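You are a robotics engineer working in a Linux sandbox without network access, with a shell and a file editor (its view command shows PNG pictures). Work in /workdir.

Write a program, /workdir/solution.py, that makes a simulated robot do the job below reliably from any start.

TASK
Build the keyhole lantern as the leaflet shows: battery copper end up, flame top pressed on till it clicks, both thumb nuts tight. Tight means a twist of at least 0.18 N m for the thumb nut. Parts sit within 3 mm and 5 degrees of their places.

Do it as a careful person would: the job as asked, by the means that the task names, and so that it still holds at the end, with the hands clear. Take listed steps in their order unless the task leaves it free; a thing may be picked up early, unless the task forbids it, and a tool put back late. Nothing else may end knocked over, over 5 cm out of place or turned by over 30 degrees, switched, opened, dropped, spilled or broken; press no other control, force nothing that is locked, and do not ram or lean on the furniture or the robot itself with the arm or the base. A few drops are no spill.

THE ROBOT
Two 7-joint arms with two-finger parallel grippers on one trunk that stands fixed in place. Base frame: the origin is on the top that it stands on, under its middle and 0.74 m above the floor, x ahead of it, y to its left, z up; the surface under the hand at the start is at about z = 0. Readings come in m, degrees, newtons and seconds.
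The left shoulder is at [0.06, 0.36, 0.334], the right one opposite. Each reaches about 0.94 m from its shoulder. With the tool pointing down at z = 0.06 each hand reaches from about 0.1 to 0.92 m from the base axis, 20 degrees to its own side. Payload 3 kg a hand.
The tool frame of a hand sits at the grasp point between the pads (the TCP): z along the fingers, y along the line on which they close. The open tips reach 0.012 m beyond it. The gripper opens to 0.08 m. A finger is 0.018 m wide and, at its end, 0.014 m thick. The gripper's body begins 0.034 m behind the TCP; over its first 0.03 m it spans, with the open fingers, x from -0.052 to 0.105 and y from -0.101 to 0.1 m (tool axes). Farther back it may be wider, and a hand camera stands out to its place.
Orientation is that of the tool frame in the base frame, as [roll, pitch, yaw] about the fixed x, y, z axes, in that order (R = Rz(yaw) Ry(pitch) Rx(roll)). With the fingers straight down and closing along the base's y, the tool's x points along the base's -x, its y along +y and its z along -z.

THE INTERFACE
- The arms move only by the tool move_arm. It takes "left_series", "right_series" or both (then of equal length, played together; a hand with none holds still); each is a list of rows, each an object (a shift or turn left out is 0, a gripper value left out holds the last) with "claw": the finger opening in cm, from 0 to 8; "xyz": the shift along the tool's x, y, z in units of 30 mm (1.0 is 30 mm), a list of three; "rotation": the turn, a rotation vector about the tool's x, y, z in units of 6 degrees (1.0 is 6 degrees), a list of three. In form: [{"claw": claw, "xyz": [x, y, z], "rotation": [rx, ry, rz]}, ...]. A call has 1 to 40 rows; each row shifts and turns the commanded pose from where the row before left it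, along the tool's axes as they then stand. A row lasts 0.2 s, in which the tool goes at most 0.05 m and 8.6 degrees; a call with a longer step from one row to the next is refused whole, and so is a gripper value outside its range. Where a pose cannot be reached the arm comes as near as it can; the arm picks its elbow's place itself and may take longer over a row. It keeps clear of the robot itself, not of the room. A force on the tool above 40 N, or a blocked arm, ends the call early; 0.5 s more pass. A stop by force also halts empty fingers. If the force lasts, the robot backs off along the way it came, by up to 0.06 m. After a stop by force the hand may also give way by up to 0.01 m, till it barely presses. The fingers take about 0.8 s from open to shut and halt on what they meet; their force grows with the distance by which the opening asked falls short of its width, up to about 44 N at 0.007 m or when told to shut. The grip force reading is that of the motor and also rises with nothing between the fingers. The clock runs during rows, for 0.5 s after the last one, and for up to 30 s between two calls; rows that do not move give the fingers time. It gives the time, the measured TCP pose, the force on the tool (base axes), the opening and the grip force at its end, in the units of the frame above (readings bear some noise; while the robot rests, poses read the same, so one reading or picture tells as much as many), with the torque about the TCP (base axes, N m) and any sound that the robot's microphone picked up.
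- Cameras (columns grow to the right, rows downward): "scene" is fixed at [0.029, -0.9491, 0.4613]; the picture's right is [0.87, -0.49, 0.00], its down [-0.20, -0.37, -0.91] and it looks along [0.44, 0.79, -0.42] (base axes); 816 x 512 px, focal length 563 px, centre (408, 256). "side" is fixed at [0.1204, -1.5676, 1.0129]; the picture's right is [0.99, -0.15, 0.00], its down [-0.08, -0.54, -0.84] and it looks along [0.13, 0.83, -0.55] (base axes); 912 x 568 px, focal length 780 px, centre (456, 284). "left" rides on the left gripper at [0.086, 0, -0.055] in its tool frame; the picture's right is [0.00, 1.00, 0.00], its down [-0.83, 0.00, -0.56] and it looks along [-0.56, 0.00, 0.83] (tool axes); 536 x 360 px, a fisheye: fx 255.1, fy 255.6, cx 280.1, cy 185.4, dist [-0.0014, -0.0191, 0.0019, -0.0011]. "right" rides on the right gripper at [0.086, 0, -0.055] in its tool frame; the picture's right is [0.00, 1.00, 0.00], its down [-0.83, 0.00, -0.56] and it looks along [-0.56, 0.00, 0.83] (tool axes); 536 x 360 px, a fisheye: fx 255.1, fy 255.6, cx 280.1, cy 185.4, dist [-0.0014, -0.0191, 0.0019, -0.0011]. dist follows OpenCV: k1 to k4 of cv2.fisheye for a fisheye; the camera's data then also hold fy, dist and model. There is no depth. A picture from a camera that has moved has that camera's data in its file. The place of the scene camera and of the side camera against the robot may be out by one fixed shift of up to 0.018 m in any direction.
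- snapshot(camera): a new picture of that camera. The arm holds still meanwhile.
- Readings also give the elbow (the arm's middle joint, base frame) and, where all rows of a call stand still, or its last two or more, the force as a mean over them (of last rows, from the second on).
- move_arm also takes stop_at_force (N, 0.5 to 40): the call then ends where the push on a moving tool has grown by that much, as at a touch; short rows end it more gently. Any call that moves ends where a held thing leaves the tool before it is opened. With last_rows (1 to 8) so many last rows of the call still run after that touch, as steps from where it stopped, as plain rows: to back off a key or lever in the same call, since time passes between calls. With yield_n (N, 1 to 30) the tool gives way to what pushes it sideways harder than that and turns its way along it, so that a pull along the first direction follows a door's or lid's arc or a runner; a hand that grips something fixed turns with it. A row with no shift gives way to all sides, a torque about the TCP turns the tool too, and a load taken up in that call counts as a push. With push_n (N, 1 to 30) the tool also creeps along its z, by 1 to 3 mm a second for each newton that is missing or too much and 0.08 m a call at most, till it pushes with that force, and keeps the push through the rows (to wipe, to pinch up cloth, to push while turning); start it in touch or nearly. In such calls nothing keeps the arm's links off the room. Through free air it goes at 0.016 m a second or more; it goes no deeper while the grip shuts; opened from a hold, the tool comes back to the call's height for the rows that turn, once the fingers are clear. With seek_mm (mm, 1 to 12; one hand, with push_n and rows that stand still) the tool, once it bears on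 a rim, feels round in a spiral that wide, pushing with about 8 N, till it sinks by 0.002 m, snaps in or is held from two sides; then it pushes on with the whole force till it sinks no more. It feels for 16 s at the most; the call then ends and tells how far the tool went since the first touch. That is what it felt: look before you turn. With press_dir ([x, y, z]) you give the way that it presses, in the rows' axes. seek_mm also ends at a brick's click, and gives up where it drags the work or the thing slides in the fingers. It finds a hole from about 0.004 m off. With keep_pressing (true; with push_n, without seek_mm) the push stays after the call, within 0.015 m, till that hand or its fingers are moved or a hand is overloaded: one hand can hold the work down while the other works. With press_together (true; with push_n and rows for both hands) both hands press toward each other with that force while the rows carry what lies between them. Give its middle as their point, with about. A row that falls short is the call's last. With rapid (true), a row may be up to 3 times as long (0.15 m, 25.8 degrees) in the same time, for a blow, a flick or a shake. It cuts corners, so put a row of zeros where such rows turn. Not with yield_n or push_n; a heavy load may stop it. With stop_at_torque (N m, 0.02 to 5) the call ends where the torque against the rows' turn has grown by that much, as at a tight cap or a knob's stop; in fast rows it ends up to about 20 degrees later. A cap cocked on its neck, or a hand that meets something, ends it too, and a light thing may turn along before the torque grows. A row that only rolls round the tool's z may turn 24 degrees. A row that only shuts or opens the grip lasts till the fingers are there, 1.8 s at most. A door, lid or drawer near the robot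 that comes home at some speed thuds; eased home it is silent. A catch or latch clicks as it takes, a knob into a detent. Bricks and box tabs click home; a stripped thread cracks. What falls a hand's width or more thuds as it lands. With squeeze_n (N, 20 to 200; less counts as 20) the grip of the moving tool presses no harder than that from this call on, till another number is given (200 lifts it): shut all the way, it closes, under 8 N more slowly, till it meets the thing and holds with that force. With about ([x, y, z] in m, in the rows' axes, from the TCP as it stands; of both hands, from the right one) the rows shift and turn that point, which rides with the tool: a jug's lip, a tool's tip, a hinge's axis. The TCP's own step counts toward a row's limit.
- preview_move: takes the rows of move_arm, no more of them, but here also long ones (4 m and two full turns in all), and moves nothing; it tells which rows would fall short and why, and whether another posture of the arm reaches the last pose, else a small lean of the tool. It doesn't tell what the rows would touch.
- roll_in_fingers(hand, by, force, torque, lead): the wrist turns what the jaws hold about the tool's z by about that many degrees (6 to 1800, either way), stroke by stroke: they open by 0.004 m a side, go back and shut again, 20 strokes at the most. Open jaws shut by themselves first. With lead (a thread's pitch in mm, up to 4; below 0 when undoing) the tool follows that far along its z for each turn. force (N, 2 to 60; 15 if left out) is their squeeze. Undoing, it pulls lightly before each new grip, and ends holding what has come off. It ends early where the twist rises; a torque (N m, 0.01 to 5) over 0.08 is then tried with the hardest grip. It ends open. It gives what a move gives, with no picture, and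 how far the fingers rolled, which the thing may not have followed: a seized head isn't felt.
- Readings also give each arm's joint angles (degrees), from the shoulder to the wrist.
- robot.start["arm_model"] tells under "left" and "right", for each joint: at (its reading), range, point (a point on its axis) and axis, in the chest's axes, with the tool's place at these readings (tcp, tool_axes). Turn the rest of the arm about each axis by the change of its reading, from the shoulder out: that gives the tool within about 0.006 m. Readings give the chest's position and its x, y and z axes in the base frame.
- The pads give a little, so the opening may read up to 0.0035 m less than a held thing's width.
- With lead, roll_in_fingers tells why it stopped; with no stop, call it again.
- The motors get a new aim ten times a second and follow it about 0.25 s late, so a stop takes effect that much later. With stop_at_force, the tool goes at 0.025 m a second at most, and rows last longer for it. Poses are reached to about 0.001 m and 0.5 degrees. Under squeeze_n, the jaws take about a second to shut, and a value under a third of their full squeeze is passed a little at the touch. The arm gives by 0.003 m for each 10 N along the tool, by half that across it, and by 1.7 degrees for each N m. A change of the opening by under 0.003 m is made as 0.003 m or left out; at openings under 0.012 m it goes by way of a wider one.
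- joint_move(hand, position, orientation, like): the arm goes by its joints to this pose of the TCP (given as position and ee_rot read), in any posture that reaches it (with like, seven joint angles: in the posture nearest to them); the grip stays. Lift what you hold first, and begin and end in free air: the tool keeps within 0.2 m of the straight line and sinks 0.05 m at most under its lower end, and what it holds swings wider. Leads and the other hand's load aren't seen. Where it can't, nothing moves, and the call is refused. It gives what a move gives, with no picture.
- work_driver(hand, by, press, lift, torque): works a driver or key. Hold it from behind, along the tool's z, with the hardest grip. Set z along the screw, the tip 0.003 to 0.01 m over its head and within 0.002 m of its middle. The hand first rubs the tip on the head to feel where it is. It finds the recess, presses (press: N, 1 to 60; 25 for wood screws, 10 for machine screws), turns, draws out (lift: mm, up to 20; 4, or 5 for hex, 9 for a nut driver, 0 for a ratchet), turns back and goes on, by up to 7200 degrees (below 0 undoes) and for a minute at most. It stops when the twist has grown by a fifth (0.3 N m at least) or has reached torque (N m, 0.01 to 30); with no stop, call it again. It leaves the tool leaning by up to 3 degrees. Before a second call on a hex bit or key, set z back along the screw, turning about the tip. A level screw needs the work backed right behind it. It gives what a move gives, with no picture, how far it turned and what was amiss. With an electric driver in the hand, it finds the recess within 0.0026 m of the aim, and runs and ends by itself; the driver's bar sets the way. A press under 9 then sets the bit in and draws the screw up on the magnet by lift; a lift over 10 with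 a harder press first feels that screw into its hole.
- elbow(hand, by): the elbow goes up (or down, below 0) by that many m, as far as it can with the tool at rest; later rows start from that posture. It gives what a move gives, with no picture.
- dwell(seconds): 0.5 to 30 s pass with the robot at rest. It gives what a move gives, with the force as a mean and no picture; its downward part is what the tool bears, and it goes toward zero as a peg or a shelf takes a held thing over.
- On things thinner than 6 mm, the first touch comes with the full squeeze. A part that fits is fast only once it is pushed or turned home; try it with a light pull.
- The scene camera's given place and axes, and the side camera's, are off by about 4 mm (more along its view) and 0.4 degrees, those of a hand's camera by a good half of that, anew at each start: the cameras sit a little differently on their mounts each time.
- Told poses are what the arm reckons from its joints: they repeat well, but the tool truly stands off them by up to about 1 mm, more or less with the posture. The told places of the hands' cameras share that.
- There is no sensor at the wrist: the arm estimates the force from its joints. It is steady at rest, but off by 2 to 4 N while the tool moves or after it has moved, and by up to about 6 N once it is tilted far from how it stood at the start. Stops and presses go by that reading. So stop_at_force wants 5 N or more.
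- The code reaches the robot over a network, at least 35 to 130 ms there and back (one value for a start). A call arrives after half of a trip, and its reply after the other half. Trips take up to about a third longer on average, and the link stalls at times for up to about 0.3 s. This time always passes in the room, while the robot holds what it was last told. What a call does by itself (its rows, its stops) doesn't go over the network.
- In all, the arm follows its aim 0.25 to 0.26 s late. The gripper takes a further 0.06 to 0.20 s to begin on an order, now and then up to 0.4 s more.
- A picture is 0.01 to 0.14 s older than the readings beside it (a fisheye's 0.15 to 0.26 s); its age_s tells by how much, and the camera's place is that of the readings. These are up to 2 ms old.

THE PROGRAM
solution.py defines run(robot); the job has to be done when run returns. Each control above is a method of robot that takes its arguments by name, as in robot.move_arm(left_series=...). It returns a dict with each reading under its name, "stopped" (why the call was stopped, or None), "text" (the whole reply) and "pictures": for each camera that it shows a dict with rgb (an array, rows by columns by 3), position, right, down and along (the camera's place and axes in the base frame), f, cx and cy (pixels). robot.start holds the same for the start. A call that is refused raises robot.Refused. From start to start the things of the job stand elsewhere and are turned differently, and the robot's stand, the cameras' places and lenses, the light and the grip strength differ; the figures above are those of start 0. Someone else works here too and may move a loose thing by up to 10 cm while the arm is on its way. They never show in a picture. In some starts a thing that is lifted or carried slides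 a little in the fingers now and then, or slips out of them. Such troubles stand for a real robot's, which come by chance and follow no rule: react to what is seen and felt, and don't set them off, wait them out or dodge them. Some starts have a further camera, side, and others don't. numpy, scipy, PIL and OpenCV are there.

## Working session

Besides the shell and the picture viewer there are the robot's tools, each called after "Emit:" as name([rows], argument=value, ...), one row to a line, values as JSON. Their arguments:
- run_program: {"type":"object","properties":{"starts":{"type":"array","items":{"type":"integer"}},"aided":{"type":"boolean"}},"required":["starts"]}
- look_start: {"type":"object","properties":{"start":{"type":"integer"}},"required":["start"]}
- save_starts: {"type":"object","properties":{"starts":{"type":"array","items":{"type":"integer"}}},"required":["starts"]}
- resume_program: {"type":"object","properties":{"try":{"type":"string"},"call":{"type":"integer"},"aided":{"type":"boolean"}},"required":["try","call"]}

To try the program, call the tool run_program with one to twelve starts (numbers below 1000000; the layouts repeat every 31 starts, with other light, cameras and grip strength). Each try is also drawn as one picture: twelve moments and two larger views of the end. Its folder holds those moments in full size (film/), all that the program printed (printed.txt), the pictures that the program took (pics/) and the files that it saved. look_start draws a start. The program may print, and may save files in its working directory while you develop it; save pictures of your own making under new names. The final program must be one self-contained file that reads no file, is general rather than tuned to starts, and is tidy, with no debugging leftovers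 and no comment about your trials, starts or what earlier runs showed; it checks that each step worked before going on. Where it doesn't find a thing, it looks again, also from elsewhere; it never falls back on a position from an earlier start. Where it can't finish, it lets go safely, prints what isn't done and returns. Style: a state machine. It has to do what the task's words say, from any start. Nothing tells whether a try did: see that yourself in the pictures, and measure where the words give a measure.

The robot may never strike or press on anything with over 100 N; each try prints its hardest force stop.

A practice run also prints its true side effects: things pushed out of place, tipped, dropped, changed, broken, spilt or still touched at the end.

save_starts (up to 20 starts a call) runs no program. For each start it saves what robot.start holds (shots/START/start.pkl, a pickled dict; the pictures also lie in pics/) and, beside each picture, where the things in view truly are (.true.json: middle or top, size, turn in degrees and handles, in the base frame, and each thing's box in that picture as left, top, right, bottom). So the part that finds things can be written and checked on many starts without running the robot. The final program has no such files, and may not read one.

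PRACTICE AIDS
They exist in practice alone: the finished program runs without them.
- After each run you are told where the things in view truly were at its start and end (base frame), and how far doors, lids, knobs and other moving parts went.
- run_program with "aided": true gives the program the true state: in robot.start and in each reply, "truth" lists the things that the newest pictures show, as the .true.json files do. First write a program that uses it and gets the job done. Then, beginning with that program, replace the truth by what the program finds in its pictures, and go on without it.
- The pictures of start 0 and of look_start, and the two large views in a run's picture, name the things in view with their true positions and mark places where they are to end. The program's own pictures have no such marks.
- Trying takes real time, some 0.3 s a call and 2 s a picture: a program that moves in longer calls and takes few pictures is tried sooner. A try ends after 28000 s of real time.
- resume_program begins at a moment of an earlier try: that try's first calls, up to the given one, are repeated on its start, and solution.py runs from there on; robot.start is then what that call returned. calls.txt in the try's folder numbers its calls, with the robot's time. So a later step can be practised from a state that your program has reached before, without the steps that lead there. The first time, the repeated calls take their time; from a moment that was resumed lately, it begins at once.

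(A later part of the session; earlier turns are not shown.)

Emit:
run_program(starts=[14,25,4,10,19,22,5,11,23,9,20,30], aided=true)

```text
start 14: the program ran to its end; ended at 1643 s after 835 calls; force stops 0; side effects: none; picture: runs/040_start14/film.png
truly, at the start (base frame, m): grooved post middle [0.31, 0.334, 0.084], turned -81.0 degrees; lantern panel middle [0.31, 0.193, 0.072], turned -81.0 degrees; grooved post middle [0.389, 0.347, 0.084], turned -81.0 degrees; lantern panel middle [0.352, 0.2, 0.072], turned -81.0 degrees; grooved post middle [0.32, 0.275, 0.084], turned -81.0 degrees; lantern panel middle [0.393, 0.207, 0.072], turned -81.0 degrees; grooved post middle [0.399, 0.288, 0.084], turned -81.0 degrees; lantern panel middle [0.435, 0.213, 0.072], turned -81.0 degrees; candle dish middle [0.14, 0.031, 0.008], turned 113.0 degrees; candle body middle [0.347, -0.267, 0.021], turned 153.0 degrees; battery middle [0.2, -0.346, 0.025], turned -47.0 degrees; amber tube middle [0.288, -0.396, 0.049], turned 57.0 degrees; lantern roof middle [0.468, -0.188, 0.015], turned -82.0 degrees; lantern handle middle [0.441, 0.02, 0.027], turned -95.0 degrees; flame top middle [0.425, -0.344, 0.02], turned 133.0 degrees; thumb nut middle [0.371, -0.361, 0.009], turned 175.0 degrees
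truly, at the end (base frame, m): grooved post middle [0.31, 0.334, 0.084], turned -81.0 degrees; lantern panel middle [0.31, 0.193, 0.072], turned -81.0 degrees; grooved post middle [0.389, 0.347, 0.084], turned -81.0 degrees; lantern panel middle [0.352, 0.2, 0.072], turned -81.0 degrees; grooved post middle [0.32, 0.275, 0.084], turned -81.0 degrees; lantern panel middle [0.393, 0.207, 0.072], turned -81.0 degrees; grooved post middle [0.399, 0.288, 0.084], turned -81.0 degrees; lantern panel middle [0.435, 0.213, 0.072], turned -81.0 degrees; candle dish middle [0.14, 0.031, 0.008], turned 113.0 degrees; candle body middle [0.347, -0.267, 0.021], turned 153.0 degrees; battery middle [0.2, -0.346, 0.025], turned -47.0 degrees; amber tube middle [0.288, -0.396, 0.049], turned 57.0 degrees; lantern roof middle [0.468, -0.188, 0.015], turned -82.0 degrees; lantern handle middle [0.444, 0.022, 0.027], turned -95.0 degrees; flame top middle [0.465, -0.324, 0.02], turned 152.0 degrees; thumb nut middle [0.676, -0.855, 0.013], turned -70.0 degrees
grasp: DROPPED ON PURPOSE
grasp: DROPPED ON PURPOSE
grasp: DROPPED ON PURPOSE
grasp: stopped in row 4 (left hand): the held thing left the tool; the commanded pose is now the measured one
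choose: no way found to bring the thumb nut 2
choose: no way found to bring the thumb nut 2
choose: no way found to bring the thumb nut 2
choose: no way found to bring the thumb nut 2
choose: no way found to bring the thumb nut 2
choose: no way found to bring the thumb nut 2
Not done: thumb nut 1, thumb nut 2

start 25: the program ran to its end; ended at 1461 s after 735 calls; force stops 0; side effects: none; picture: runs/040_start25/film.png
truly, at the start (base frame, m): grooved post middle [0.34, 0.318, 0.084], turned -77.0 degrees; lantern panel middle [0.35, 0.178, 0.072], turned -77.0 degrees; grooved post middle [0.418, 0.337, 0.084], turned -77.0 degrees; lantern panel middle [0.39, 0.187, 0.072], turned -77.0 degrees; grooved post middle [0.354, 0.26, 0.084], turned -77.0 degrees; lantern panel middle [0.431, 0.197, 0.072], turned -77.0 degrees; grooved post middle [0.432, 0.278, 0.084], turned -77.0 degrees; lantern panel middle [0.472, 0.207, 0.072], turned -77.0 degrees; candle dish middle [0.136, -0.222, 0.008], turned 47.0 degrees; candle body middle [0.254, -0.215, 0.021], turned 161.0 degrees; battery middle [0.53, -0.239, 0.025], turned 95.0 degrees; amber tube middle [0.191, -0.391, 0.049], turned 79.0 degrees; lantern roof middle [0.472, -0.392, 0.015], turned -67.0 degrees; lantern handle middle [0.464, 0.015, 0.027], turned -70.0 degrees; flame top middle [0.361, -0.21, 0.02], turned -121.0 degrees; thumb nut middle [0.494, -0.112, 0.009], turned 128.0 degrees
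truly, at the end (base frame, m): grooved post middle [0.34, 0.318, 0.084], turned -77.0 degrees; lantern panel middle [0.35, 0.178, 0.072], turned -77.0 degrees; grooved post middle [0.418, 0.337, 0.084], turned -77.0 degrees; lantern panel middle [0.39, 0.187, 0.072], turned -77.0 degrees; grooved post middle [0.354, 0.26, 0.084], turned -77.0 degrees; lantern panel middle [0.431, 0.197, 0.072], turned -77.0 degrees; grooved post middle [0.432, 0.278, 0.084], turned -77.0 degrees; lantern panel middle [0.472, 0.207, 0.072], turned -77.0 degrees; candle dish middle [0.136, -0.222, 0.008], turned 47.0 degrees; candle body middle [0.254, -0.215, 0.021], turned 161.0 degrees; battery middle [0.53, -0.239, 0.025], turned 95.0 degrees; amber tube middle [0.191, -0.391, 0.049], turned 79.0 degrees; lantern roof middle [0.472, -0.392, 0.015], turned -67.0 degrees; lantern handle middle [0.464, 0.015, 0.027], turned -70.0 degrees; flame top middle [0.361, -0.21, 0.02], turned -121.0 degrees; thumb nut middle [0.321, 0.023, 0.18], turned -175.0 degrees
grasp: DROPPED ON PURPOSE
grasp: DROPPED ON PURPOSE
settle: the thumb nut is not where it was
grasp: DROPPED ON PURPOSE
settle: the thumb nut is not where it was
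The lantern is built.

start 4: the simulator could not run this start; take another

start 10: the program ran to its end; ended at 910 s after 481 calls; force stops 0; side effects: none; picture: runs/040_start10/film.png
truly, at the start (base frame, m): grooved post middle [0.358, 0.447, 0.084], turned -83.0 degrees; lantern panel middle [0.351, 0.306, 0.072], turned -83.0 degrees; grooved post middle [0.438, 0.456, 0.084], turned -83.0 degrees; lantern panel middle [0.393, 0.311, 0.072], turned -83.0 degrees; grooved post middle [0.365, 0.387, 0.084], turned -83.0 degrees; lantern panel middle [0.435, 0.316, 0.072], turned -83.0 degrees; grooved post middle [0.445, 0.396, 0.084], turned -83.0 degrees; lantern panel middle [0.477, 0.32, 0.072], turned -83.0 degrees; candle body middle [0.361, -0.435, 0.021], turned 53.0 degrees; battery middle [0.185, -0.044, 0.025], turned 112.0 degrees; amber tube middle [0.388, -0.314, 0.049], turned 28.0 degrees; lantern roof middle [0.434, -0.137, 0.015], turned -86.0 degrees; lantern handle middle [0.453, 0.089, 0.027], turned -65.0 degrees; flame top middle [0.261, -0.082, 0.02], turned 97.0 degrees; thumb nut middle [0.21, -0.321, 0.009], turned -98.0 degrees; thumb nut middle [0.122, 0.09, 0.009], turned 46.0 degrees
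truly, at the end (base frame, m): grooved post middle [0.246, 0.47, 0.012], turned -127.0 degrees; lantern panel middle [0.351, 0.306, 0.072], turned -83.0 degrees; grooved post middle [0.356, 0.027, 0.08], turned 91.0 degrees; lantern panel middle [0.393, 0.311, 0.072], turned -83.0 degrees; grooved post middle [0.261, 0.12, 0.08], turned -89.0 degrees; lantern panel middle [0.435, 0.316, 0.072], turned -83.0 degrees; grooved post middle [0.355, 0.121, 0.08], turned -179.0 degrees; lantern panel middle [0.477, 0.32, 0.072], turned -83.0 degrees; candle body middle [0.361, -0.435, 0.021], turned 53.0 degrees; battery middle [0.185, -0.044, 0.025], turned 112.0 degrees; amber tube middle [0.388, -0.314, 0.049], turned 28.0 degrees; lantern roof middle [0.434, -0.137, 0.015], turned -86.0 degrees; lantern handle middle [0.58, -0.319, 0.027], turned -53.0 degrees; flame top middle [0.261, -0.082, 0.02], turned 97.0 degrees; thumb nut middle [0.21, -0.321, 0.009], turned -98.0 degrees; thumb nut middle [0.122, 0.09, 0.009], turned 46.0 degrees
carry: DROPPED ON PURPOSE
choose: no way found to bring the post 4
choose: no way found to bring the post 4
choose: no way found to bring the post 4
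choose: no way found to bring the post 4
choose: no way found to bring the post 4
choose: no way found to bring the post 4
choose: no way found to bring the post 4
Not done: post 4

start 19: the program ran to its end; ended at 2389 s after 1325 calls; force stops 2, the hardest at 54 N; side effects: none; picture: runs/040_start19/film.png
truly, at the start (base frame, m): grooved post middle [0.467, 0.515, 0.084], turned -104.0 degrees; lantern panel middle [0.412, 0.385, 0.072], turned -104.0 degrees; grooved post middle [0.544, 0.496, 0.084], turned -104.0 degrees; lantern panel middle [0.453, 0.375, 0.072], turned -104.0 degrees; grooved post middle [0.453, 0.456, 0.084], turned -104.0 degrees; lantern panel middle [0.493, 0.365, 0.072], turned -104.0 degrees; grooved post middle [0.53, 0.438, 0.084], turned -104.0 degrees; lantern panel middle [0.534, 0.355, 0.072], turned -104.0 degrees; candle dish middle [0.304, 0.004, 0.008], turned 65.0 degrees; candle body middle [0.256, -0.137, 0.021], turned -62.0 degrees; battery middle [0.283, -0.22, 0.025], turned -12.0 degrees; amber tube middle [0.244, -0.286, 0.049], turned -172.0 degrees; lantern roof middle [0.421, -0.064, 0.015], turned -101.0 degrees; lantern handle middle [0.498, 0.15, 0.027], turned -106.0 degrees; flame top middle [0.171, -0.212, 0.02], turned 51.0 degrees; thumb nut middle [0.213, 0.067, 0.009], turned 76.0 degrees
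truly, at the end (base frame, m): grooved post middle [0.369, 0.124, 0.08], turned 79.0 degrees; lantern panel middle [0.199, 0.384, 0.011], turned -177.0 degrees; grooved post middle [0.461, 0.653, 0.012], turned -21.0 degrees; lantern panel middle [0.192, 0.358, 0.004], turned -172.0 degrees; grooved post middle [0.575, 0.436, 0.012], turned -13.0 degrees; lantern panel middle [0.392, 0.21, 0.094], turned 160.0 degrees; grooved post middle [0.523, 0.307, 0.045], turned 133.0 degrees; lantern panel middle [0.193, 0.226, 0.004], turned -117.0 degrees; candle dish middle [0.304, 0.004, 0.008], turned 65.0 degrees; candle body middle [0.256, -0.137, 0.021], turned -62.0 degrees; battery middle [0.283, -0.22, 0.025], turned -12.0 degrees; amber tube middle [0.244, -0.286, 0.049], turned -172.0 degrees; lantern roof middle [0.421, -0.064, 0.015], turned -101.0 degrees; lantern handle middle [0.523, 0.165, 0.011], turned -103.0 degrees; flame top middle [0.171, -0.212, 0.02], turned 51.0 degrees; thumb nut middle [0.213, 0.067, 0.009], turned 76.0 degrees
carry: DROPPED ON PURPOSE
grasp: stopped in row 4 (left hand): the held thing left the tool; the commanded pose is now the measured one
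grasp: stopped in row 6 (right hand): the held thing left the tool; the commanded pose is now the measured one
align: stopped in row 5 (left hand): the force on the tool passed its limit at 54 N (the readings are from after the stop); the commanded pose is now the measured one
retry: the post does not go in
approach: the post is not where it was
align: the post met something above its seat
settle: the post is not where it was
align: the post has slipped out of the fingers
approach: the post is not where it was
approach: the post is not where it was
settle: the post is not where it was
align: the post met something above its seat
carry: stopped (left hand): the held thing left the tool; the commanded pose is now the measured one
align: stopped in row 8 (left hand): the force on the tool passed its limit at 40 N (the readings are from after the stop); the commanded pose is now the measured one
carry: stopped (left hand): the held thing left the tool; the commanded pose is now the measured one
align: the post met something above its seat
carry: stopped (left hand): the held thing left the tool; the commanded pose is now the measured one
align: the post met something above its seat
settle: the post is not where it was
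Not done: post 2, post 3, post 4

start 22: the program ran to its end; ended at 959 s after 510 calls; force stops 0; side effects: none; picture: runs/040_start22/film.png
truly, at the start (base frame, m): grooved post middle [0.364, 0.568, 0.084], turned -87.0 degrees; lantern panel middle [0.349, 0.428, 0.072], turned -87.0 degrees; grooved post middle [0.443, 0.573, 0.084], turned -87.0 degrees; lantern panel middle [0.391, 0.43, 0.072], turned -87.0 degrees; grooved post middle [0.367, 0.508, 0.084], turned -87.0 degrees; lantern panel middle [0.433, 0.433, 0.072], turned -87.0 degrees; grooved post middle [0.447, 0.513, 0.084], turned -87.0 degrees; lantern panel middle [0.474, 0.435, 0.072], turned -87.0 degrees; candle dish middle [0.215, 0.061, 0.008], turned 61.0 degrees; candle body middle [0.113, -0.195, 0.021], turned 73.0 degrees; battery middle [0.073, 0.077, 0.025], turned 71.0 degrees; amber tube middle [0.431, 0.06, 0.049], turned 36.0 degrees; lantern roof middle [0.39, -0.142, 0.015], turned 60.0 degrees; lantern handle middle [0.409, 0.238, 0.027], turned 86.0 degrees; flame top middle [0.131, -0.091, 0.02], turned 106.0 degrees; thumb nut middle [0.291, 0.025, 0.009], turned -154.0 degrees
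truly, at the end (base frame, m): grooved post middle [0.262, 0.264, 0.08], turned -90.0 degrees; lantern panel middle [0.349, 0.428, 0.072], turned -87.0 degrees; grooved post middle [0.423, 0.501, 0.098], turned -88.0 degrees; lantern panel middle [0.391, 0.43, 0.072], turned -87.0 degrees; grooved post middle [0.356, 0.17, 0.08], turned 90.0 degrees; lantern panel middle [0.432, 0.433, 0.072], turned -87.0 degrees; grooved post middle [0.356, 0.263, 0.08], turned 180.0 degrees; lantern panel middle [0.474, 0.435, 0.072], turned -87.0 degrees; candle dish middle [0.215, 0.061, 0.008], turned 61.0 degrees; candle body middle [0.113, -0.195, 0.021], turned 73.0 degrees; battery middle [0.073, 0.077, 0.025], turned 71.0 degrees; amber tube middle [0.431, 0.06, 0.049], turned 36.0 degrees; lantern roof middle [0.39, -0.142, 0.015], turned 60.0 degrees; lantern handle middle [0.559, -0.26, 0.027], turned 0.0 degrees; flame top middle [0.131, -0.091, 0.02], turned 106.0 degrees; thumb nut middle [0.291, 0.025, 0.009], turned -154.0 degrees
carry: DROPPED ON PURPOSE
choose: no way found to bring the post 4
choose: no way found to bring the post 4
choose: no way found to bring the post 4
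choose: no way found to bring the post 4
choose: no way found to bring the post 4
choose: no way found to bring the post 4
Not done: post 4

start 5: the program ran to its end; ended at 1282 s after 699 calls; force stops 0; side effects: none; picture: runs/040_start5/film.png
truly, at the start (base frame, m): grooved post middle [0.361, 0.365, 0.084], turned -96.0 degrees; lantern panel middle [0.323, 0.23, 0.072], turned -96.0 degrees; grooved post middle [0.441, 0.357, 0.084], turned -96.0 degrees; lantern panel middle [0.365, 0.225, 0.072], turned -96.0 degrees; grooved post middle [0.355, 0.306, 0.084], turned -96.0 degrees; lantern panel middle [0.407, 0.221, 0.072], turned -96.0 degrees; grooved post middle [0.434, 0.297, 0.084], turned -96.0 degrees; lantern panel middle [0.448, 0.216, 0.072], turned -96.0 degrees; candle dish middle [0.055, -0.126, 0.008], turned 129.0 degrees; candle body middle [0.453, -0.363, 0.021], turned 73.0 degrees; battery middle [0.185, -0.141, 0.025], turned -59.0 degrees; amber tube middle [0.201, -0.438, 0.049], turned 146.0 degrees; lantern roof middle [0.417, -0.213, 0.015], turned -83.0 degrees; lantern handle middle [0.433, 0.031, 0.027], turned -95.0 degrees; flame top middle [0.293, -0.311, 0.02], turned 95.0 degrees; thumb nut middle [0.276, -0.154, 0.009], turned 36.0 degrees
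truly, at the end (base frame, m): grooved post middle [0.247, 0.041, 0.08], turned -88.0 degrees; lantern panel middle [0.308, 0.136, 0.064], turned -96.0 degrees; grooved post middle [0.341, 0.045, 0.08], turned -178.0 degrees; lantern panel middle [0.344, -0.003, 0.086], turned -87.0 degrees; grooved post middle [0.251, -0.053, 0.08], turned 2.0 degrees; lantern panel middle [0.294, 0.043, 0.086], turned 2.0 degrees; grooved post middle [0.345, -0.049, 0.08], turned 92.0 degrees; lantern panel middle [0.249, -0.006, 0.086], turned -88.0 degrees; candle dish middle [0.055, -0.126, 0.008], turned 129.0 degrees; candle body middle [0.453, -0.363, 0.021], turned 73.0 degrees; battery middle [0.185, -0.141, 0.025], turned -59.0 degrees; amber tube middle [0.201, -0.438, 0.049], turned 146.0 degrees; lantern roof middle [0.417, -0.213, 0.015], turned -83.0 degrees; lantern handle middle [0.579, -0.481, 0.027], turned -165.0 degrees; flame top middle [0.293, -0.311, 0.02], turned 95.0 degrees; thumb nut middle [0.276, -0.154, 0.009], turned 36.0 degrees
carry: DROPPED ON PURPOSE
choose: no way found to bring the panel 4
choose: no way found to bring the panel 4
choose: no way found to bring the panel 4
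choose: no way found to bring the panel 4
choose: no way found to bring the panel 4
choose: no way found to bring the panel 4
choose: no way found to bring the panel 4
Not done: panel 4

start 11: the program ran to its end; ended at 1439 s after 760 calls; force stops 0; side effects: none; picture: runs/040_start11/film.png
truly, at the start (base frame, m): grooved post middle [0.461, 0.362, 0.084], turned -102.0 degrees; lantern panel middle [0.41, 0.23, 0.072], turned -102.0 degrees; grooved post middle [0.539, 0.345, 0.084], turned -102.0 degrees; lantern panel middle [0.451, 0.222, 0.072], turned -102.0 degrees; grooved post middle [0.449, 0.303, 0.084], turned -102.0 degrees; lantern panel middle [0.492, 0.213, 0.072], turned -102.0 degrees; grooved post middle [0.527, 0.286, 0.084], turned -102.0 degrees; lantern panel middle [0.533, 0.204, 0.072], turned -102.0 degrees; candle dish middle [0.185, 0.135, 0.008], turned 32.0 degrees; candle body middle [0.467, -0.379, 0.021], turned 120.0 degrees; battery middle [0.12, -0.112, 0.025], turned -43.0 degrees; amber tube middle [0.186, -0.022, 0.049], turned 147.0 degrees; lantern roof middle [0.396, -0.192, 0.015], turned -93.0 degrees; lantern handle middle [0.489, 0.021, 0.027], turned -92.0 degrees; flame top middle [0.243, -0.36, 0.02], turned 24.0 degrees; thumb nut middle [0.381, -0.348, 0.009], turned -9.0 degrees
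truly, at the end (base frame, m): grooved post middle [0.297, 0.09, 0.08], turned -97.0 degrees; lantern panel middle [0.343, 0.084, 0.086], turned -8.0 degrees; grooved post middle [0.39, 0.078, 0.08], turned 172.0 degrees; lantern panel middle [0.384, 0.031, 0.086], turned -98.0 degrees; grooved post middle [0.377, -0.016, 0.08], turned 81.0 degrees; lantern panel middle [0.418, 0.035, 0.037], turned -8.0 degrees; grooved post middle [0.284, -0.003, 0.08], turned -8.0 degrees; lantern panel middle [0.291, 0.044, 0.086], turned -98.0 degrees; candle dish middle [0.185, 0.135, 0.008], turned 32.0 degrees; candle body middle [0.467, -0.379, 0.021], turned 120.0 degrees; battery middle [0.12, -0.112, 0.025], turned -43.0 degrees; amber tube middle [0.186, -0.022, 0.049], turned 147.0 degrees; lantern roof middle [0.396, -0.192, 0.015], turned -93.0 degrees; lantern handle middle [0.34, 0.54, 0.027], turned -105.0 degrees; flame top middle [0.243, -0.36, 0.02], turned 24.0 degrees; thumb nut middle [0.381, -0.348, 0.009], turned -9.0 degrees
grasp: stopped in row 4 (right hand): the held thing left the tool; the commanded pose is now the measured one
carry: DROPPED ON PURPOSE
choose: no way found to bring the panel 4
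choose: no way found to bring the panel 4
choose: no way found to bring the panel 4
choose: no way found to bring the panel 4
choose: no way found to bring the panel 4
grasp: the fingers did not close on the panel
grasp: the fingers did not close on the panel
Not done: panel 4

start 23: the program ran to its end; ended at 1342 s after 737 calls; force stops 0; side effects: none; picture: runs/040_start23/film.png
truly, at the start (base frame, m): grooved post middle [0.407, 0.308, 0.084], turned -90.0 degrees; lantern panel middle [0.385, 0.169, 0.072], turned -90.0 degrees; grooved post middle [0.487, 0.308, 0.084], turned -90.0 degrees; lantern panel middle [0.427, 0.169, 0.072], turned -90.0 degrees; grooved post middle [0.407, 0.248, 0.084], turned -90.0 degrees; lantern panel middle [0.469, 0.169, 0.072], turned -90.0 degrees; grooved post middle [0.487, 0.248, 0.084], turned -90.0 degrees; lantern panel middle [0.511, 0.169, 0.072], turned -90.0 degrees; candle dish middle [0.132, -0.06, 0.008], turned -179.0 degrees; candle body middle [0.327, -0.362, 0.021], turned 133.0 degrees; battery middle [0.272, -0.219, 0.025], turned -38.0 degrees; amber tube middle [0.275, -0.471, 0.049], turned -146.0 degrees; lantern roof middle [0.453, -0.241, 0.015], turned -94.0 degrees; lantern handle middle [0.475, -0.007, 0.027], turned -120.0 degrees; flame top middle [0.209, -0.155, 0.02], turned -173.0 degrees; thumb nut middle [0.349, -0.273, 0.009], turned 177.0 degrees
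truly, at the end (base frame, m): grooved post middle [0.378, -0.062, 0.08], turned 87.0 degrees; lantern panel middle [0.381, -0.014, 0.086], turned -94.0 degrees; grooved post middle [0.384, 0.032, 0.08], turned 176.0 degrees; lantern panel middle [0.337, 0.036, 0.086], turned -4.0 degrees; grooved post middle [0.285, -0.056, 0.08], turned -4.0 degrees; lantern panel middle [0.288, -0.008, 0.086], turned -93.0 degrees; grooved post middle [0.291, 0.038, 0.08], turned -93.0 degrees; lantern panel middle [0.484, 0.135, 0.09], turned -90.0 degrees; candle dish middle [0.132, -0.06, 0.008], turned -179.0 degrees; candle body middle [0.327, -0.362, 0.021], turned 133.0 degrees; battery middle [0.272, -0.219, 0.025], turned -38.0 degrees; amber tube middle [0.275, -0.471, 0.049], turned -146.0 degrees; lantern roof middle [0.453, -0.241, 0.015], turned -94.0 degrees; lantern handle middle [0.36, 0.48, 0.027], turned 23.0 degrees; flame top middle [0.209, -0.155, 0.02], turned -173.0 degrees; thumb nut middle [0.349, -0.273, 0.009], turned 177.0 degrees
carry: DROPPED ON PURPOSE
choose: no way found to bring the panel 4
choose: no way found to bring the panel 4
choose: no way found to bring the panel 4
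choose: no way found to bring the panel 4
choose: no way found to bring the panel 4
choose: no way found to bring the panel 4
Not done: panel 4

start 9: the simulator could not run this start; take another

start 20: the program ran to its end; ended at 2432 s after 1698 calls; force stops 0; side effects: none; picture: runs/040_start20/film.png
truly, at the start (base frame, m): grooved post middle [0.282, 0.37, 0.084], turned -77.0 degrees; lantern panel middle [0.29, 0.23, 0.072], turned -77.0 degrees; grooved post middle [0.36, 0.388, 0.084], turned -77.0 degrees; lantern panel middle [0.331, 0.239, 0.072], turned -77.0 degrees; grooved post middle [0.295, 0.312, 0.084], turned -77.0 degrees; lantern panel middle [0.372, 0.248, 0.072], turned -77.0 degrees; grooved post middle [0.373, 0.33, 0.084], turned -77.0 degrees; lantern panel middle [0.413, 0.258, 0.072], turned -77.0 degrees; candle dish middle [0.072, -0.09, 0.008], turned -46.0 degrees; candle body middle [0.301, -0.417, 0.021], turned 67.0 degrees; battery middle [0.305, -0.281, 0.025], turned -76.0 degrees; amber tube middle [0.158, -0.248, 0.049], turned -46.0 degrees; lantern roof middle [0.579, -0.374, 0.015], turned 117.0 degrees; lantern handle middle [0.41, 0.022, 0.027], turned 97.0 degrees; flame top middle [0.332, -0.165, 0.02], turned -45.0 degrees; thumb nut middle [0.414, -0.183, 0.009], turned 44.0 degrees
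truly, at the end (base frame, m): grooved post middle [0.282, 0.37, 0.084], turned -77.0 degrees; lantern panel middle [0.29, 0.23, 0.072], turned -77.0 degrees; grooved post middle [0.36, 0.388, 0.084], turned -77.0 degrees; lantern panel middle [0.331, 0.239, 0.072], turned -77.0 degrees; grooved post middle [0.295, 0.312, 0.084], turned -77.0 degrees; lantern panel middle [0.372, 0.248, 0.072], turned -77.0 degrees; grooved post middle [0.373, 0.33, 0.084], turned -77.0 degrees; lantern panel middle [0.413, 0.258, 0.072], turned -77.0 degrees; candle dish middle [0.072, -0.09, 0.008], turned -46.0 degrees; candle body middle [0.301, -0.417, 0.021], turned 67.0 degrees; battery middle [0.305, -0.281, 0.025], turned -76.0 degrees; amber tube middle [0.158, -0.248, 0.049], turned -46.0 degrees; lantern roof middle [0.579, -0.374, 0.015], turned 117.0 degrees; lantern handle middle [0.42, -0.499, 0.027], turned -90.0 degrees; flame top middle [0.332, -0.165, 0.02], turned -45.0 degrees; thumb nut middle [0.414, -0.183, 0.009], turned 44.0 degrees
carry: DROPPED ON PURPOSE
choose: no way found to bring the handle
check: the handle is not seen where it was put
retry: the handle does not go in
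retry: the handle does not go in
retry: the handle does not go in
approach: the handle is not where it was
retry: the handle does not go in
retry: the handle does not go in
retry: the handle does not go in
approach: the handle is not where it was
retry: the handle does not go in
retry: the handle does not go in
retry: the handle does not go in
retry: the handle does not go in
grasp: the handle is not where it was
retry: the handle does not go in
Not done: handle

start 30: the program ran to its end; ended at 562 s after 292 calls; force stops 0; side effects: none; picture: runs/040_start30/film.png
truly, at the start (base frame, m): grooved post middle [0.362, 0.366, 0.084], turned -85.0 degrees; lantern panel middle [0.351, 0.226, 0.072], turned -85.0 degrees; grooved post middle [0.442, 0.373, 0.084], turned -85.0 degrees; lantern panel middle [0.392, 0.229, 0.072], turned -85.0 degrees; grooved post middle [0.367, 0.306, 0.084], turned -85.0 degrees; lantern panel middle [0.434, 0.233, 0.072], turned -85.0 degrees; grooved post middle [0.447, 0.313, 0.084], turned -85.0 degrees; lantern panel middle [0.476, 0.236, 0.072], turned -85.0 degrees; candle dish middle [0.318, -0.163, 0.008], turned -178.0 degrees; candle body middle [0.479, -0.354, 0.021], turned 34.0 degrees; battery middle [0.165, 0.007, 0.025], turned -139.0 degrees; amber tube middle [0.292, -0.392, 0.049], turned -169.0 degrees; lantern roof middle [0.454, -0.172, 0.015], turned -87.0 degrees; lantern handle middle [0.476, 0.064, 0.027], turned -71.0 degrees; flame top middle [0.156, -0.196, 0.02], turned -154.0 degrees; thumb nut middle [0.372, -0.336, 0.009], turned -172.0 degrees
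truly, at the end (base frame, m): grooved post middle [0.362, 0.366, 0.084], turned -85.0 degrees; lantern panel middle [0.351, 0.226, 0.072], turned -85.0 degrees; grooved post middle [0.442, 0.373, 0.084], turned -85.0 degrees; lantern panel middle [0.392, 0.229, 0.072], turned -85.0 degrees; grooved post middle [0.367, 0.306, 0.084], turned -85.0 degrees; lantern panel middle [0.434, 0.233, 0.072], turned -85.0 degrees; grooved post middle [0.447, 0.313, 0.084], turned -85.0 degrees; lantern panel middle [0.476, 0.236, 0.072], turned -85.0 degrees; candle dish middle [0.318, -0.163, 0.008], turned -178.0 degrees; candle body middle [0.479, -0.354, 0.021], turned 34.0 degrees; battery middle [0.165, 0.007, 0.025], turned -139.0 degrees; amber tube middle [0.292, -0.392, 0.049], turned -169.0 degrees; lantern roof middle [0.454, -0.172, 0.015], turned -87.0 degrees; lantern handle middle [0.479, 0.098, 0.011], turned -50.0 degrees; flame top middle [0.156, -0.196, 0.02], turned -154.0 degrees; thumb nut middle [0.372, -0.336, 0.009], turned -172.0 degrees
carry: DROPPED ON PURPOSE
choose: no way found to bring the handle
choose: no way found to bring the handle
choose: no way found to bring the handle
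choose: no way found to bring the handle
choose: no way found to bring the handle
choose: no way found to bring the handle
Not done: handle
```

```bash
cd /workdir; grep -E "plan |TROUBLE|stance|inspected|inserted" runs/040_start19/log.txt | cut -c1-170 | head -30; echo; grep -E "plan |TROUBLE|stance|inspected|inserted|checked|search handle" runs/040_start20/log.txt | cut -c1-170 | head -36
```

```text
[42 56s] plan post 1 left (452.0,455.7,141.9) yaw 166.6 lean 180.0 0.9
[62 115s] TROUBLE DROPPED ON PURPOSE
[105 198s]    inspected 0.07 (500.8,342.6,34.6) yaw -9.1 lean 79.0 TRUE-est [18.  25.6 35.6] yaw -94.9 tilt 0 z [0.012, 0.156]
[111 204s]    inspected 0.06 (533.9,494.0,64.9) yaw -12.5 lean 101.0 TRUE-est [11.4 13.1 32.9] yaw -91.5 tilt 0 z [0.012, 0.156]
[120 220s]    inspected 0.06 (468.5,49.0,8.9) yaw -18.7 lean 79.0 TRUE-est [-95.1 108.   71.3] yaw -85.3 tilt 0 z [0.022, 0.166]
[130 239s]    inspected 0.18 (403.9,42.6,20.8) yaw 163.5 lean 79.0 TRUE-est [ 12.2 249.2  59.4] yaw -267.5 tilt 0 z [0.022, 0.166]
[131 242s] plan post 1 left (465.9,513.6,141.9) yaw 166.0 lean 180.0 0.6
[147 277s] TROUBLE stopped in row 4 (left hand): the held thing left the tool; the commanded pose is now the measured one
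[191 362s]    inspected 0.04 (501.7,344.2,34.7) yaw -9.2 lean 79.0 TRUE-est [17.  24.  35.5] yaw -94.8 tilt 0 z [0.012, 0.156]
[197 371s]    inspected 0.15 (359.4,-106.4,51.0) yaw -17.1 lean 101.0 TRUE-est [ 15.8 262.8  56.7] yaw -86.9 tilt 0 z [0.022, 0.166]
[203 378s]    inspected 0.07 (534.2,498.7,65.0) yaw -11.7 lean 101.0 TRUE-est [10.2  8.6 32.8] yaw -92.3 tilt 0 z [0.012, 0.156]
[204 381s] plan post 1 left (465.4,514.5,142.0) yaw 166.1 lean 180.0 0.6
[232 435s]    inserted 0 0.3 0.0 [ 0.55  0.08 -0.33  0.07 -0.11 -0.09] TRUE-est [-0.8 -0.3 -0.1] yaw -0.2 tilt 0 z [0.008, 0.152]
[237 442s] plan handle right (496.8,150.1,54.3) yaw -105.8 lean 164.2 12.0
[256 484s] TROUBLE stopped in row 6 (right hand): the held thing left the tool; the commanded pose is now the measured one
[303 578s]    inspected 0.09 (495.8,344.1,34.9) yaw -13.8 lean 79.0 TRUE-est [17.4 25.2 35.4] yaw -90.2 tilt 0 z [0.012, 0.156]
[309 584s]    inspected 0.07 (532.0,493.9,65.0) yaw -12.4 lean 101.0 TRUE-est [13.2 13.2 32.8] yaw -91.6 tilt 0 z [0.012, 0.156]
[315 591s]    inspected 0.11 (392.9,27.4,23.8) yaw -13.0 lean 90.0 TRUE-est [ -7.7 166.9  56.2] yaw 92.0 tilt 0 z [0.008, 0.152]
[316 593s] plan post 2 left (530.0,437.5,141.1) yaw -101.4 lean 180.0 0.6
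[334 619s] TROUBLE stopped in row 5 (left hand): the force on the tool passed its limit at 54 N (the readings are from after the stop); the commanded pose is now the meas
[348 635s]    inserted 0 7.8 0.0 [-0.61 -0.34 -7.75  0.15 -0.06  0.17] TRUE-est [-0.  -2.5  7.3] yaw 0.3 tilt 1 z [0.026, 0.17]
[355 643s]    inserted 1 7.8 0.0 [ 0.41  0.02 -7.82 -0.13  0.16 -0.33] TRUE-est [ 0.  -3.   7.5] yaw -0.2 tilt 2 z [0.026, 0.17]
[362 650s]    inserted 2 7.6 0.0 [ 0.59 -0.46 -7.6  -0.14  0.14  0.18] TRUE-est [-0.  -2.7  7.3] yaw 0.3 tilt 2 z [0.026, 0.17]
[369 658s]    inserted 3 7.5 0.0 [-0.54  0.5  -7.5   0.06  0.03  0.26] TRUE-est [-0.3 -2.6  7.5] yaw -0.7 tilt 2 z [0.026, 0.17]
[376 666s]    inserted 4 7.3 0.0 [-0.41  0.04 -7.33  0.06  0.07 -0.22] TRUE-est [-0.6 -2.6  7.5] yaw -0.2 tilt 2 z [0.026, 0.17]
[383 673s]    inserted 5 7.4 0.0 [ 0.36 -0.45 -7.38  0.05 -0.55 -0.31] TRUE-est [-0.  -2.2  7.5] yaw -0.2 tilt 1 z [0.026, 0.17]
[383 673s] TROUBLE the post does not go in
[429 763s]    inspected 0.15 (360.8,-107.1,51.0) yaw -15.9 lean 101.0 TRUE-est [-11.2 163.1  42.7] yaw 94.9 tilt 0 z [0.008, 0.152]
[439 781s]    inspected 0.3 (389.8,212.9,8.2) yaw 162.3 lean 0.1 TRUE-est [ 6.1 11.1 13.7] yaw -266.3 tilt 0 z [0.022, 0.166]
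[449 800s]    inspected 0.16 (477.4,-10.0,23.6) yaw 164.6 lean 90.0 TRUE-est [-89.3 203.6  56.4] yaw -85.6 tilt 0 z [0.008, 0.152]

[42 58s] search handle 0.4 None
[42 58s] search handle 0.78 (410.1,20.9,-0.0) yaw 96.5 lean 0.0
[42 58s] plan handle left (410.0,20.9,54.1) yaw 96.5 lean 164.1 12.7
[63 118s] TROUBLE DROPPED ON PURPOSE
[101 166s] search handle 0.4 None
[101 166s] search handle 0.4 None
[101 166s] search handle 0.74 (393.7,-3.4,10.8) yaw -81.3 lean 90.0
[106 185s]    inspected 0.69 (393.7,-2.9,10.5) yaw -81.3 lean 90.0 TRUE-est [-0.4 -0.2  0.5] yaw 180.3 tilt 90 z [0.0, 0.022]
[107 187s] plan handle right (423.8,-33.7,20.1) yaw -171.3 lean 172.5 45.2
[131 233s]    inserted 0 -0.5 0.0 [ 0.14 -0.1   0.45  0.07  0.21 -0.2 ] TRUE-est [-0.2 -0.7  0.8] yaw -180.2 tilt 75 z [0.0, 0.035]
[135 238s]    stance 19 118 (419.9,-527.8,10.7) yaw 0.2 lean 90.0
[136 241s] plan handle right (454.8,-502.7,22.0) yaw -89.8 lean 135.0 16.8
[160 285s]    inserted 0 0.2 0.0 [ 0.7   0.3  -0.6   0.05 -0.09  0.09] TRUE-est [ 0.3 -0.5  0. ] yaw 180.1 tilt 15 z [0.0, 0.058]
[165 293s] TROUBLE no way found to bring the handle
[202 350s] search handle 0.4 None
[202 350s] search handle 0.8 (420.0,-510.4,0.1) yaw -0.3 lean 0.0
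[202 350s] plan handle right (420.0,-510.5,48.1) yaw 179.7 lean 180.0 0.4
[230 404s]    inserted 0 -1.9 0.0 [ 0.51 -0.04  1.92  0.17  0.12 -0.15] TRUE-est [-0.3  0.2  0.6] yaw -180.3 tilt 0 z [0.162, 0.216]
[234 408s]    checked [ 0.85  1.21  0.   -0.05  0.    0.51] 0.14 TRUE-est [   1.    -0.6 -141.6] yaw -180.7 tilt 0 z [0.022, 0.076]
[234 408s] TROUBLE the handle is not seen where it was put
[274 462s] search handle 0.4 None
[274 462s] search handle 0.4 None
[274 462s] search handle 0.4 None
[274 462s] search handle 0.67 (297.4,-27.3,21.9) yaw 100.1 lean 0.0
[274 462s] plan handle right (297.4,-27.3,71.0) yaw -79.9 lean 164.1 22.0
[299 522s]    inserted 0 -0.4 0.0 [ 0.26 -0.19  0.34  0.1  -0.02  0.  ] TRUE-est [ 0.2 -0.7  0.6] yaw -180.0 tilt 0 z [0.0, 0.054]
[304 528s] plan handle right (419.6,-500.2,47.7) yaw -90.1 lean 180.0 0.4
[332 566s]    inserted 0 18.8 0.0 [ -0.89  -0.1  -18.77  -0.24   0.14   0.27] TRUE-est [ 0.  -1.   0.8] yaw -179.9 tilt 0 z [0.183, 0.238]
[339 573s]    inserted 1 18.4 0.0 [  0.6   -0.45 -18.45   0.05  -0.25  -0.23] TRUE-est [ 0.1 -0.9  0.8] yaw -180.5 tilt 0 z [0.183, 0.238]
[346 580s]    inserted 2 18.4 0.0 [ -0.3    0.55 -18.35   0.15  -0.14  -0.22] TRUE-est [ 0.2 -1.   1. ] yaw -180.4 tilt 0 z [0.183, 0.238]
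[353 587s]    inserted 3 18.8 0.0 [  0.04  -0.02 -18.8   -0.04   0.05   0.28] TRUE-est [-0.3 -1.   0.7] yaw -179.9 tilt 1 z [0.183, 0.239]
[360 594s]    inserted 4 19.1 0.0 [  0.53   0.11 -19.05  -0.05   0.15  -0.21] TRUE-est [ 0.1 -1.1  0.3] yaw -180.4 tilt 0 z [0.183, 0.238]
[367 601s]    inserted 5 19.1 0.0 [  0.11   0.13 -19.15   0.05   0.05   0.29] TRUE-est [-0.4 -0.5  0.5] yaw -180.0 tilt 0 z [0.183, 0.238]
[367 601s] TROUBLE the handle does not go in
[377 615s]    inserted 0 0.3 0.0 [ 0.41 -0.14 -0.33 -0.01 -0.2   0.07] TRUE-est [ 0.2 -0.5 -0.3] yaw -179.9 tilt 0 z [0.0, 0.054]
[419 670s] plan handle right (419.2,-502.4,47.8) yaw -90.1 lean 180.0 0.4
```

View /workdir/runs/040_start19/film.png

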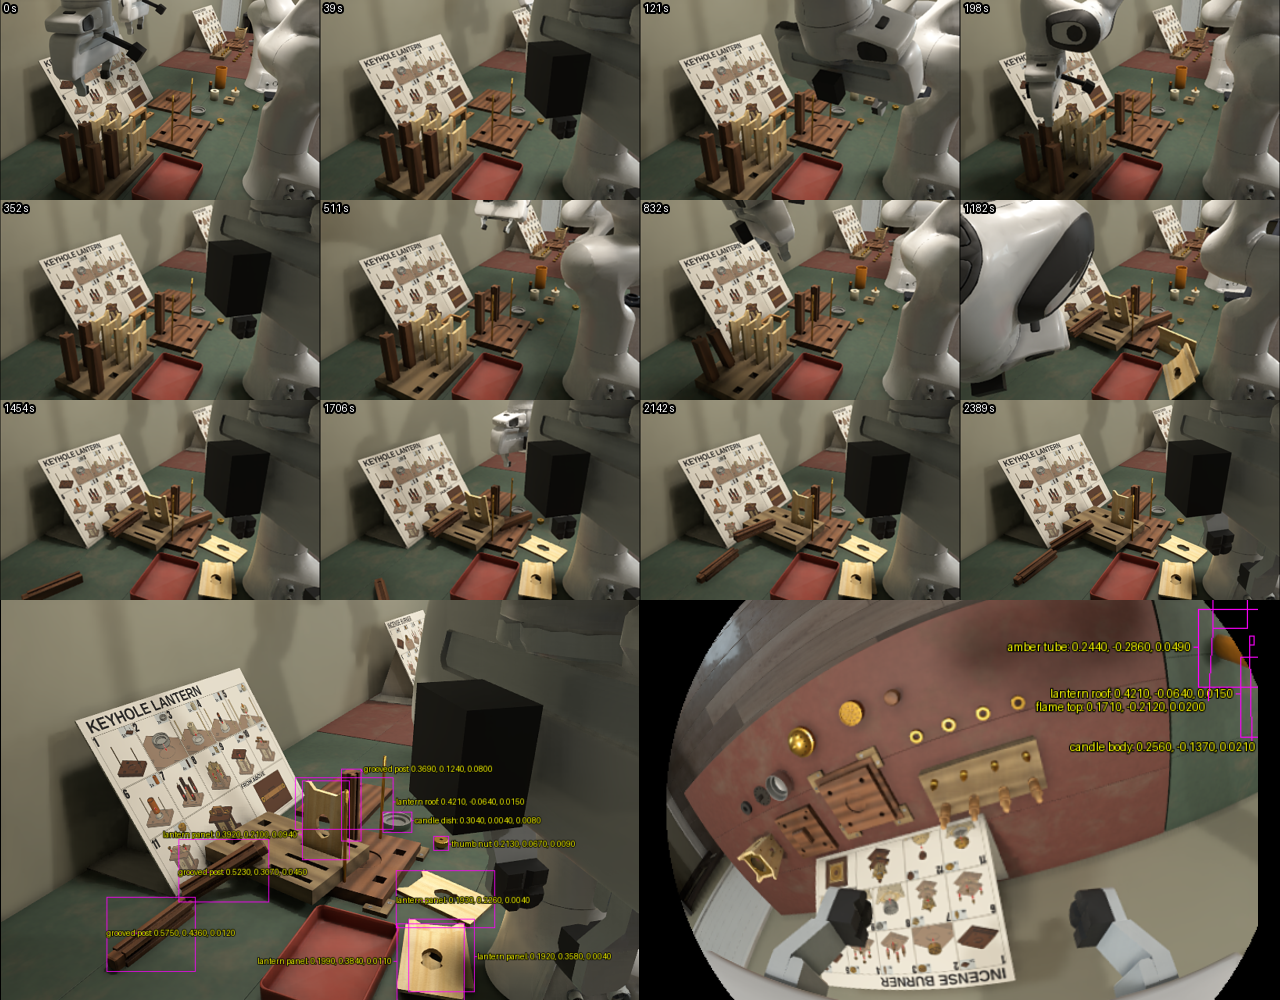

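```bash
cd /workdir && grep -E "plan |TROUBLE|inserted|located|gripped" runs/040_start19/log.txt | awk -F'[][ ]' '$2>=449 && $2<=640' | cut -c1-190 | head -24; for s in 30 10 11; do echo == $s; grep -E "plan |TROUBLE|stance|inspected" runs/040_start$s/log.txt | sed -n '/DROPPED/,$p' | cut -c1-170 | grep -v "inspected 0.[01]" | head -7; done
```

```text
[456 808s] plan post 2 left (547.2,510.5,142.1) yaw -100.9 lean 174.0 0.7
[462 820s]    located [-0.02 -0.25 -0.04 -0.14 -0.   -1.29] 0.24 TRUE-est [1.  1.4 1.4] yaw -1.8 tilt 9 z [0.012, 0.158]
[462 820s] TROUBLE the post is not where it was
[526 936s] plan post 2 left (548.5,514.7,142.7) yaw -104.6 lean 170.6 0.8
[532 948s]    located [-1.19 -0.47  0.23 -0.18 -0.   -1.07] 0.3 TRUE-est [ 0.9 -0.8  0.7] yaw 1.6 tilt 9 z [0.012, 0.158]
[536 953s]    located [ 0.11  0.42  0.27  0.17 -0.    1.02] 0.3 TRUE-est [ 0.7 -0.7  0.4] yaw 0.6 tilt 9 z [0.012, 0.158]
[540 957s]    gripped [-0.    0.07 -0.11  0.02  0.2   0.11] TRUE-est [ 0.7 -0.7  0.6] yaw 0.4 tilt 9 z [0.012, 0.158]
[548 967s] TROUBLE the post met something above its seat
[562 984s]    inserted 0 -1.9 0.0 [ 0.37 -0.23  1.98 -0.12  0.11 -0.12] TRUE-est [16.8 61.2 27.9] yaw -0.5 tilt 56 z [0.061, 0.161]
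[566 988s]    located [-0.73  0.04  0.18  0.1  -0.    0.58] 0.08 TRUE-est [  9.6  33.6 -72.6] yaw 115.0 tilt 90 z [0.0, 0.024]
[566 988s] TROUBLE the post is not where it was
[630 1111s] plan post left (567.9,484.7,16.4) yaw 101.5 lean 135.0 32.5
[636 1128s]    located [-0.15  0.4  -0.5  -0.   -0.21  0.  ] 0.75 TRUE-est [ 0.1 -0.8 -0.2] yaw -0.2 tilt 90 z [0.0, 0.024]
[640 1132s]    located [ 0.    0.31 -0.05 -0.    0.02  0.  ] 0.75 TRUE-est [ 0.1 -0.9 -0.5] yaw -0.3 tilt 90 z [0.0, 0.024]
== 30
[59 106s] TROUBLE DROPPED ON PURPOSE
[102 174s]    inspected 0.75 (458.9,81.8,10.8) yaw -50.3 lean 90.0 TRUE-est [-0.6 -1.   0.2] yaw 0.3 tilt 90 z [0.0, 0.022]
[103 176s] TROUBLE no way found to bring the handle
[142 240s] TROUBLE no way found to bring the handle
[179 305s] TROUBLE no way found to bring the handle
[215 382s] TROUBLE no way found to bring the handle
[254 463s] TROUBLE no way found to bring the handle
== 10
[157 264s] TROUBLE DROPPED ON PURPOSE
[199 350s]    inspected 0.39 (302.5,425.1,12.1) yaw -28.4 lean 90.0 TRUE-est [ 0.1  0.2 -0.1] yaw -98.6 tilt 90 z [0.0, 0.024]
[205 358s]    inspected 0.46 (186.6,516.4,12.0) yaw 132.6 lean 90.0 TRUE-est [ 2.8 -1.7 -0. ] yaw -259.6 tilt 90 z [0.0, 0.024]
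[206 361s] plan post 3 left (365.0,386.9,142.7) yaw 6.0 lean 172.5 1.5
[239 411s] TROUBLE no way found to bring the post 4
[280 504s]    stance 71 85 (177.9,522.7,11.8) yaw 105.0 lean 90.0
[280 504s]    inspected 0.5 (177.9,522.7,11.8) yaw 105.0 lean 90.0 TRUE-est [11.5 -8.   0.2] yaw -232.0 tilt 90 z [0.0, 0.024]
== 11
[285 486s] TROUBLE DROPPED ON PURPOSE
[328 574s] plan panel 1 right (450.4,221.9,123.5) yaw -101.6 lean 180.0 0.5
[364 632s] plan panel 2 right (409.6,229.9,124.0) yaw -101.9 lean 180.0 1.9
[397 682s] plan panel 3 right (532.6,204.8,123.5) yaw -101.6 lean 180.0 1.0
[430 733s] TROUBLE no way found to bring the panel 4
[475 834s] TROUBLE no way found to bring the panel 4
[532 947s]    inspected 0.28 (437.4,168.6,29.8) yaw -12.0 lean 79.0 TRUE-est [-107.5 -146.    44. ] yaw 4.0 tilt 0 z [0.022, 0.15]
```

```bash
cd /workdir && python3 - <<'EOF'
import cv2,glob,numpy as np
ims=[]
for s in (30,10,11,14):
    im=cv2.imread(f'runs/040_start{s}/film.png'); ims.append(im[600:1000,:640])
cv2.imwrite('/tmp/o.png',np.vstack([np.hstack(ims[:2]),np.hstack(ims[2:])]))
EOF
```

```text
(no output)
```

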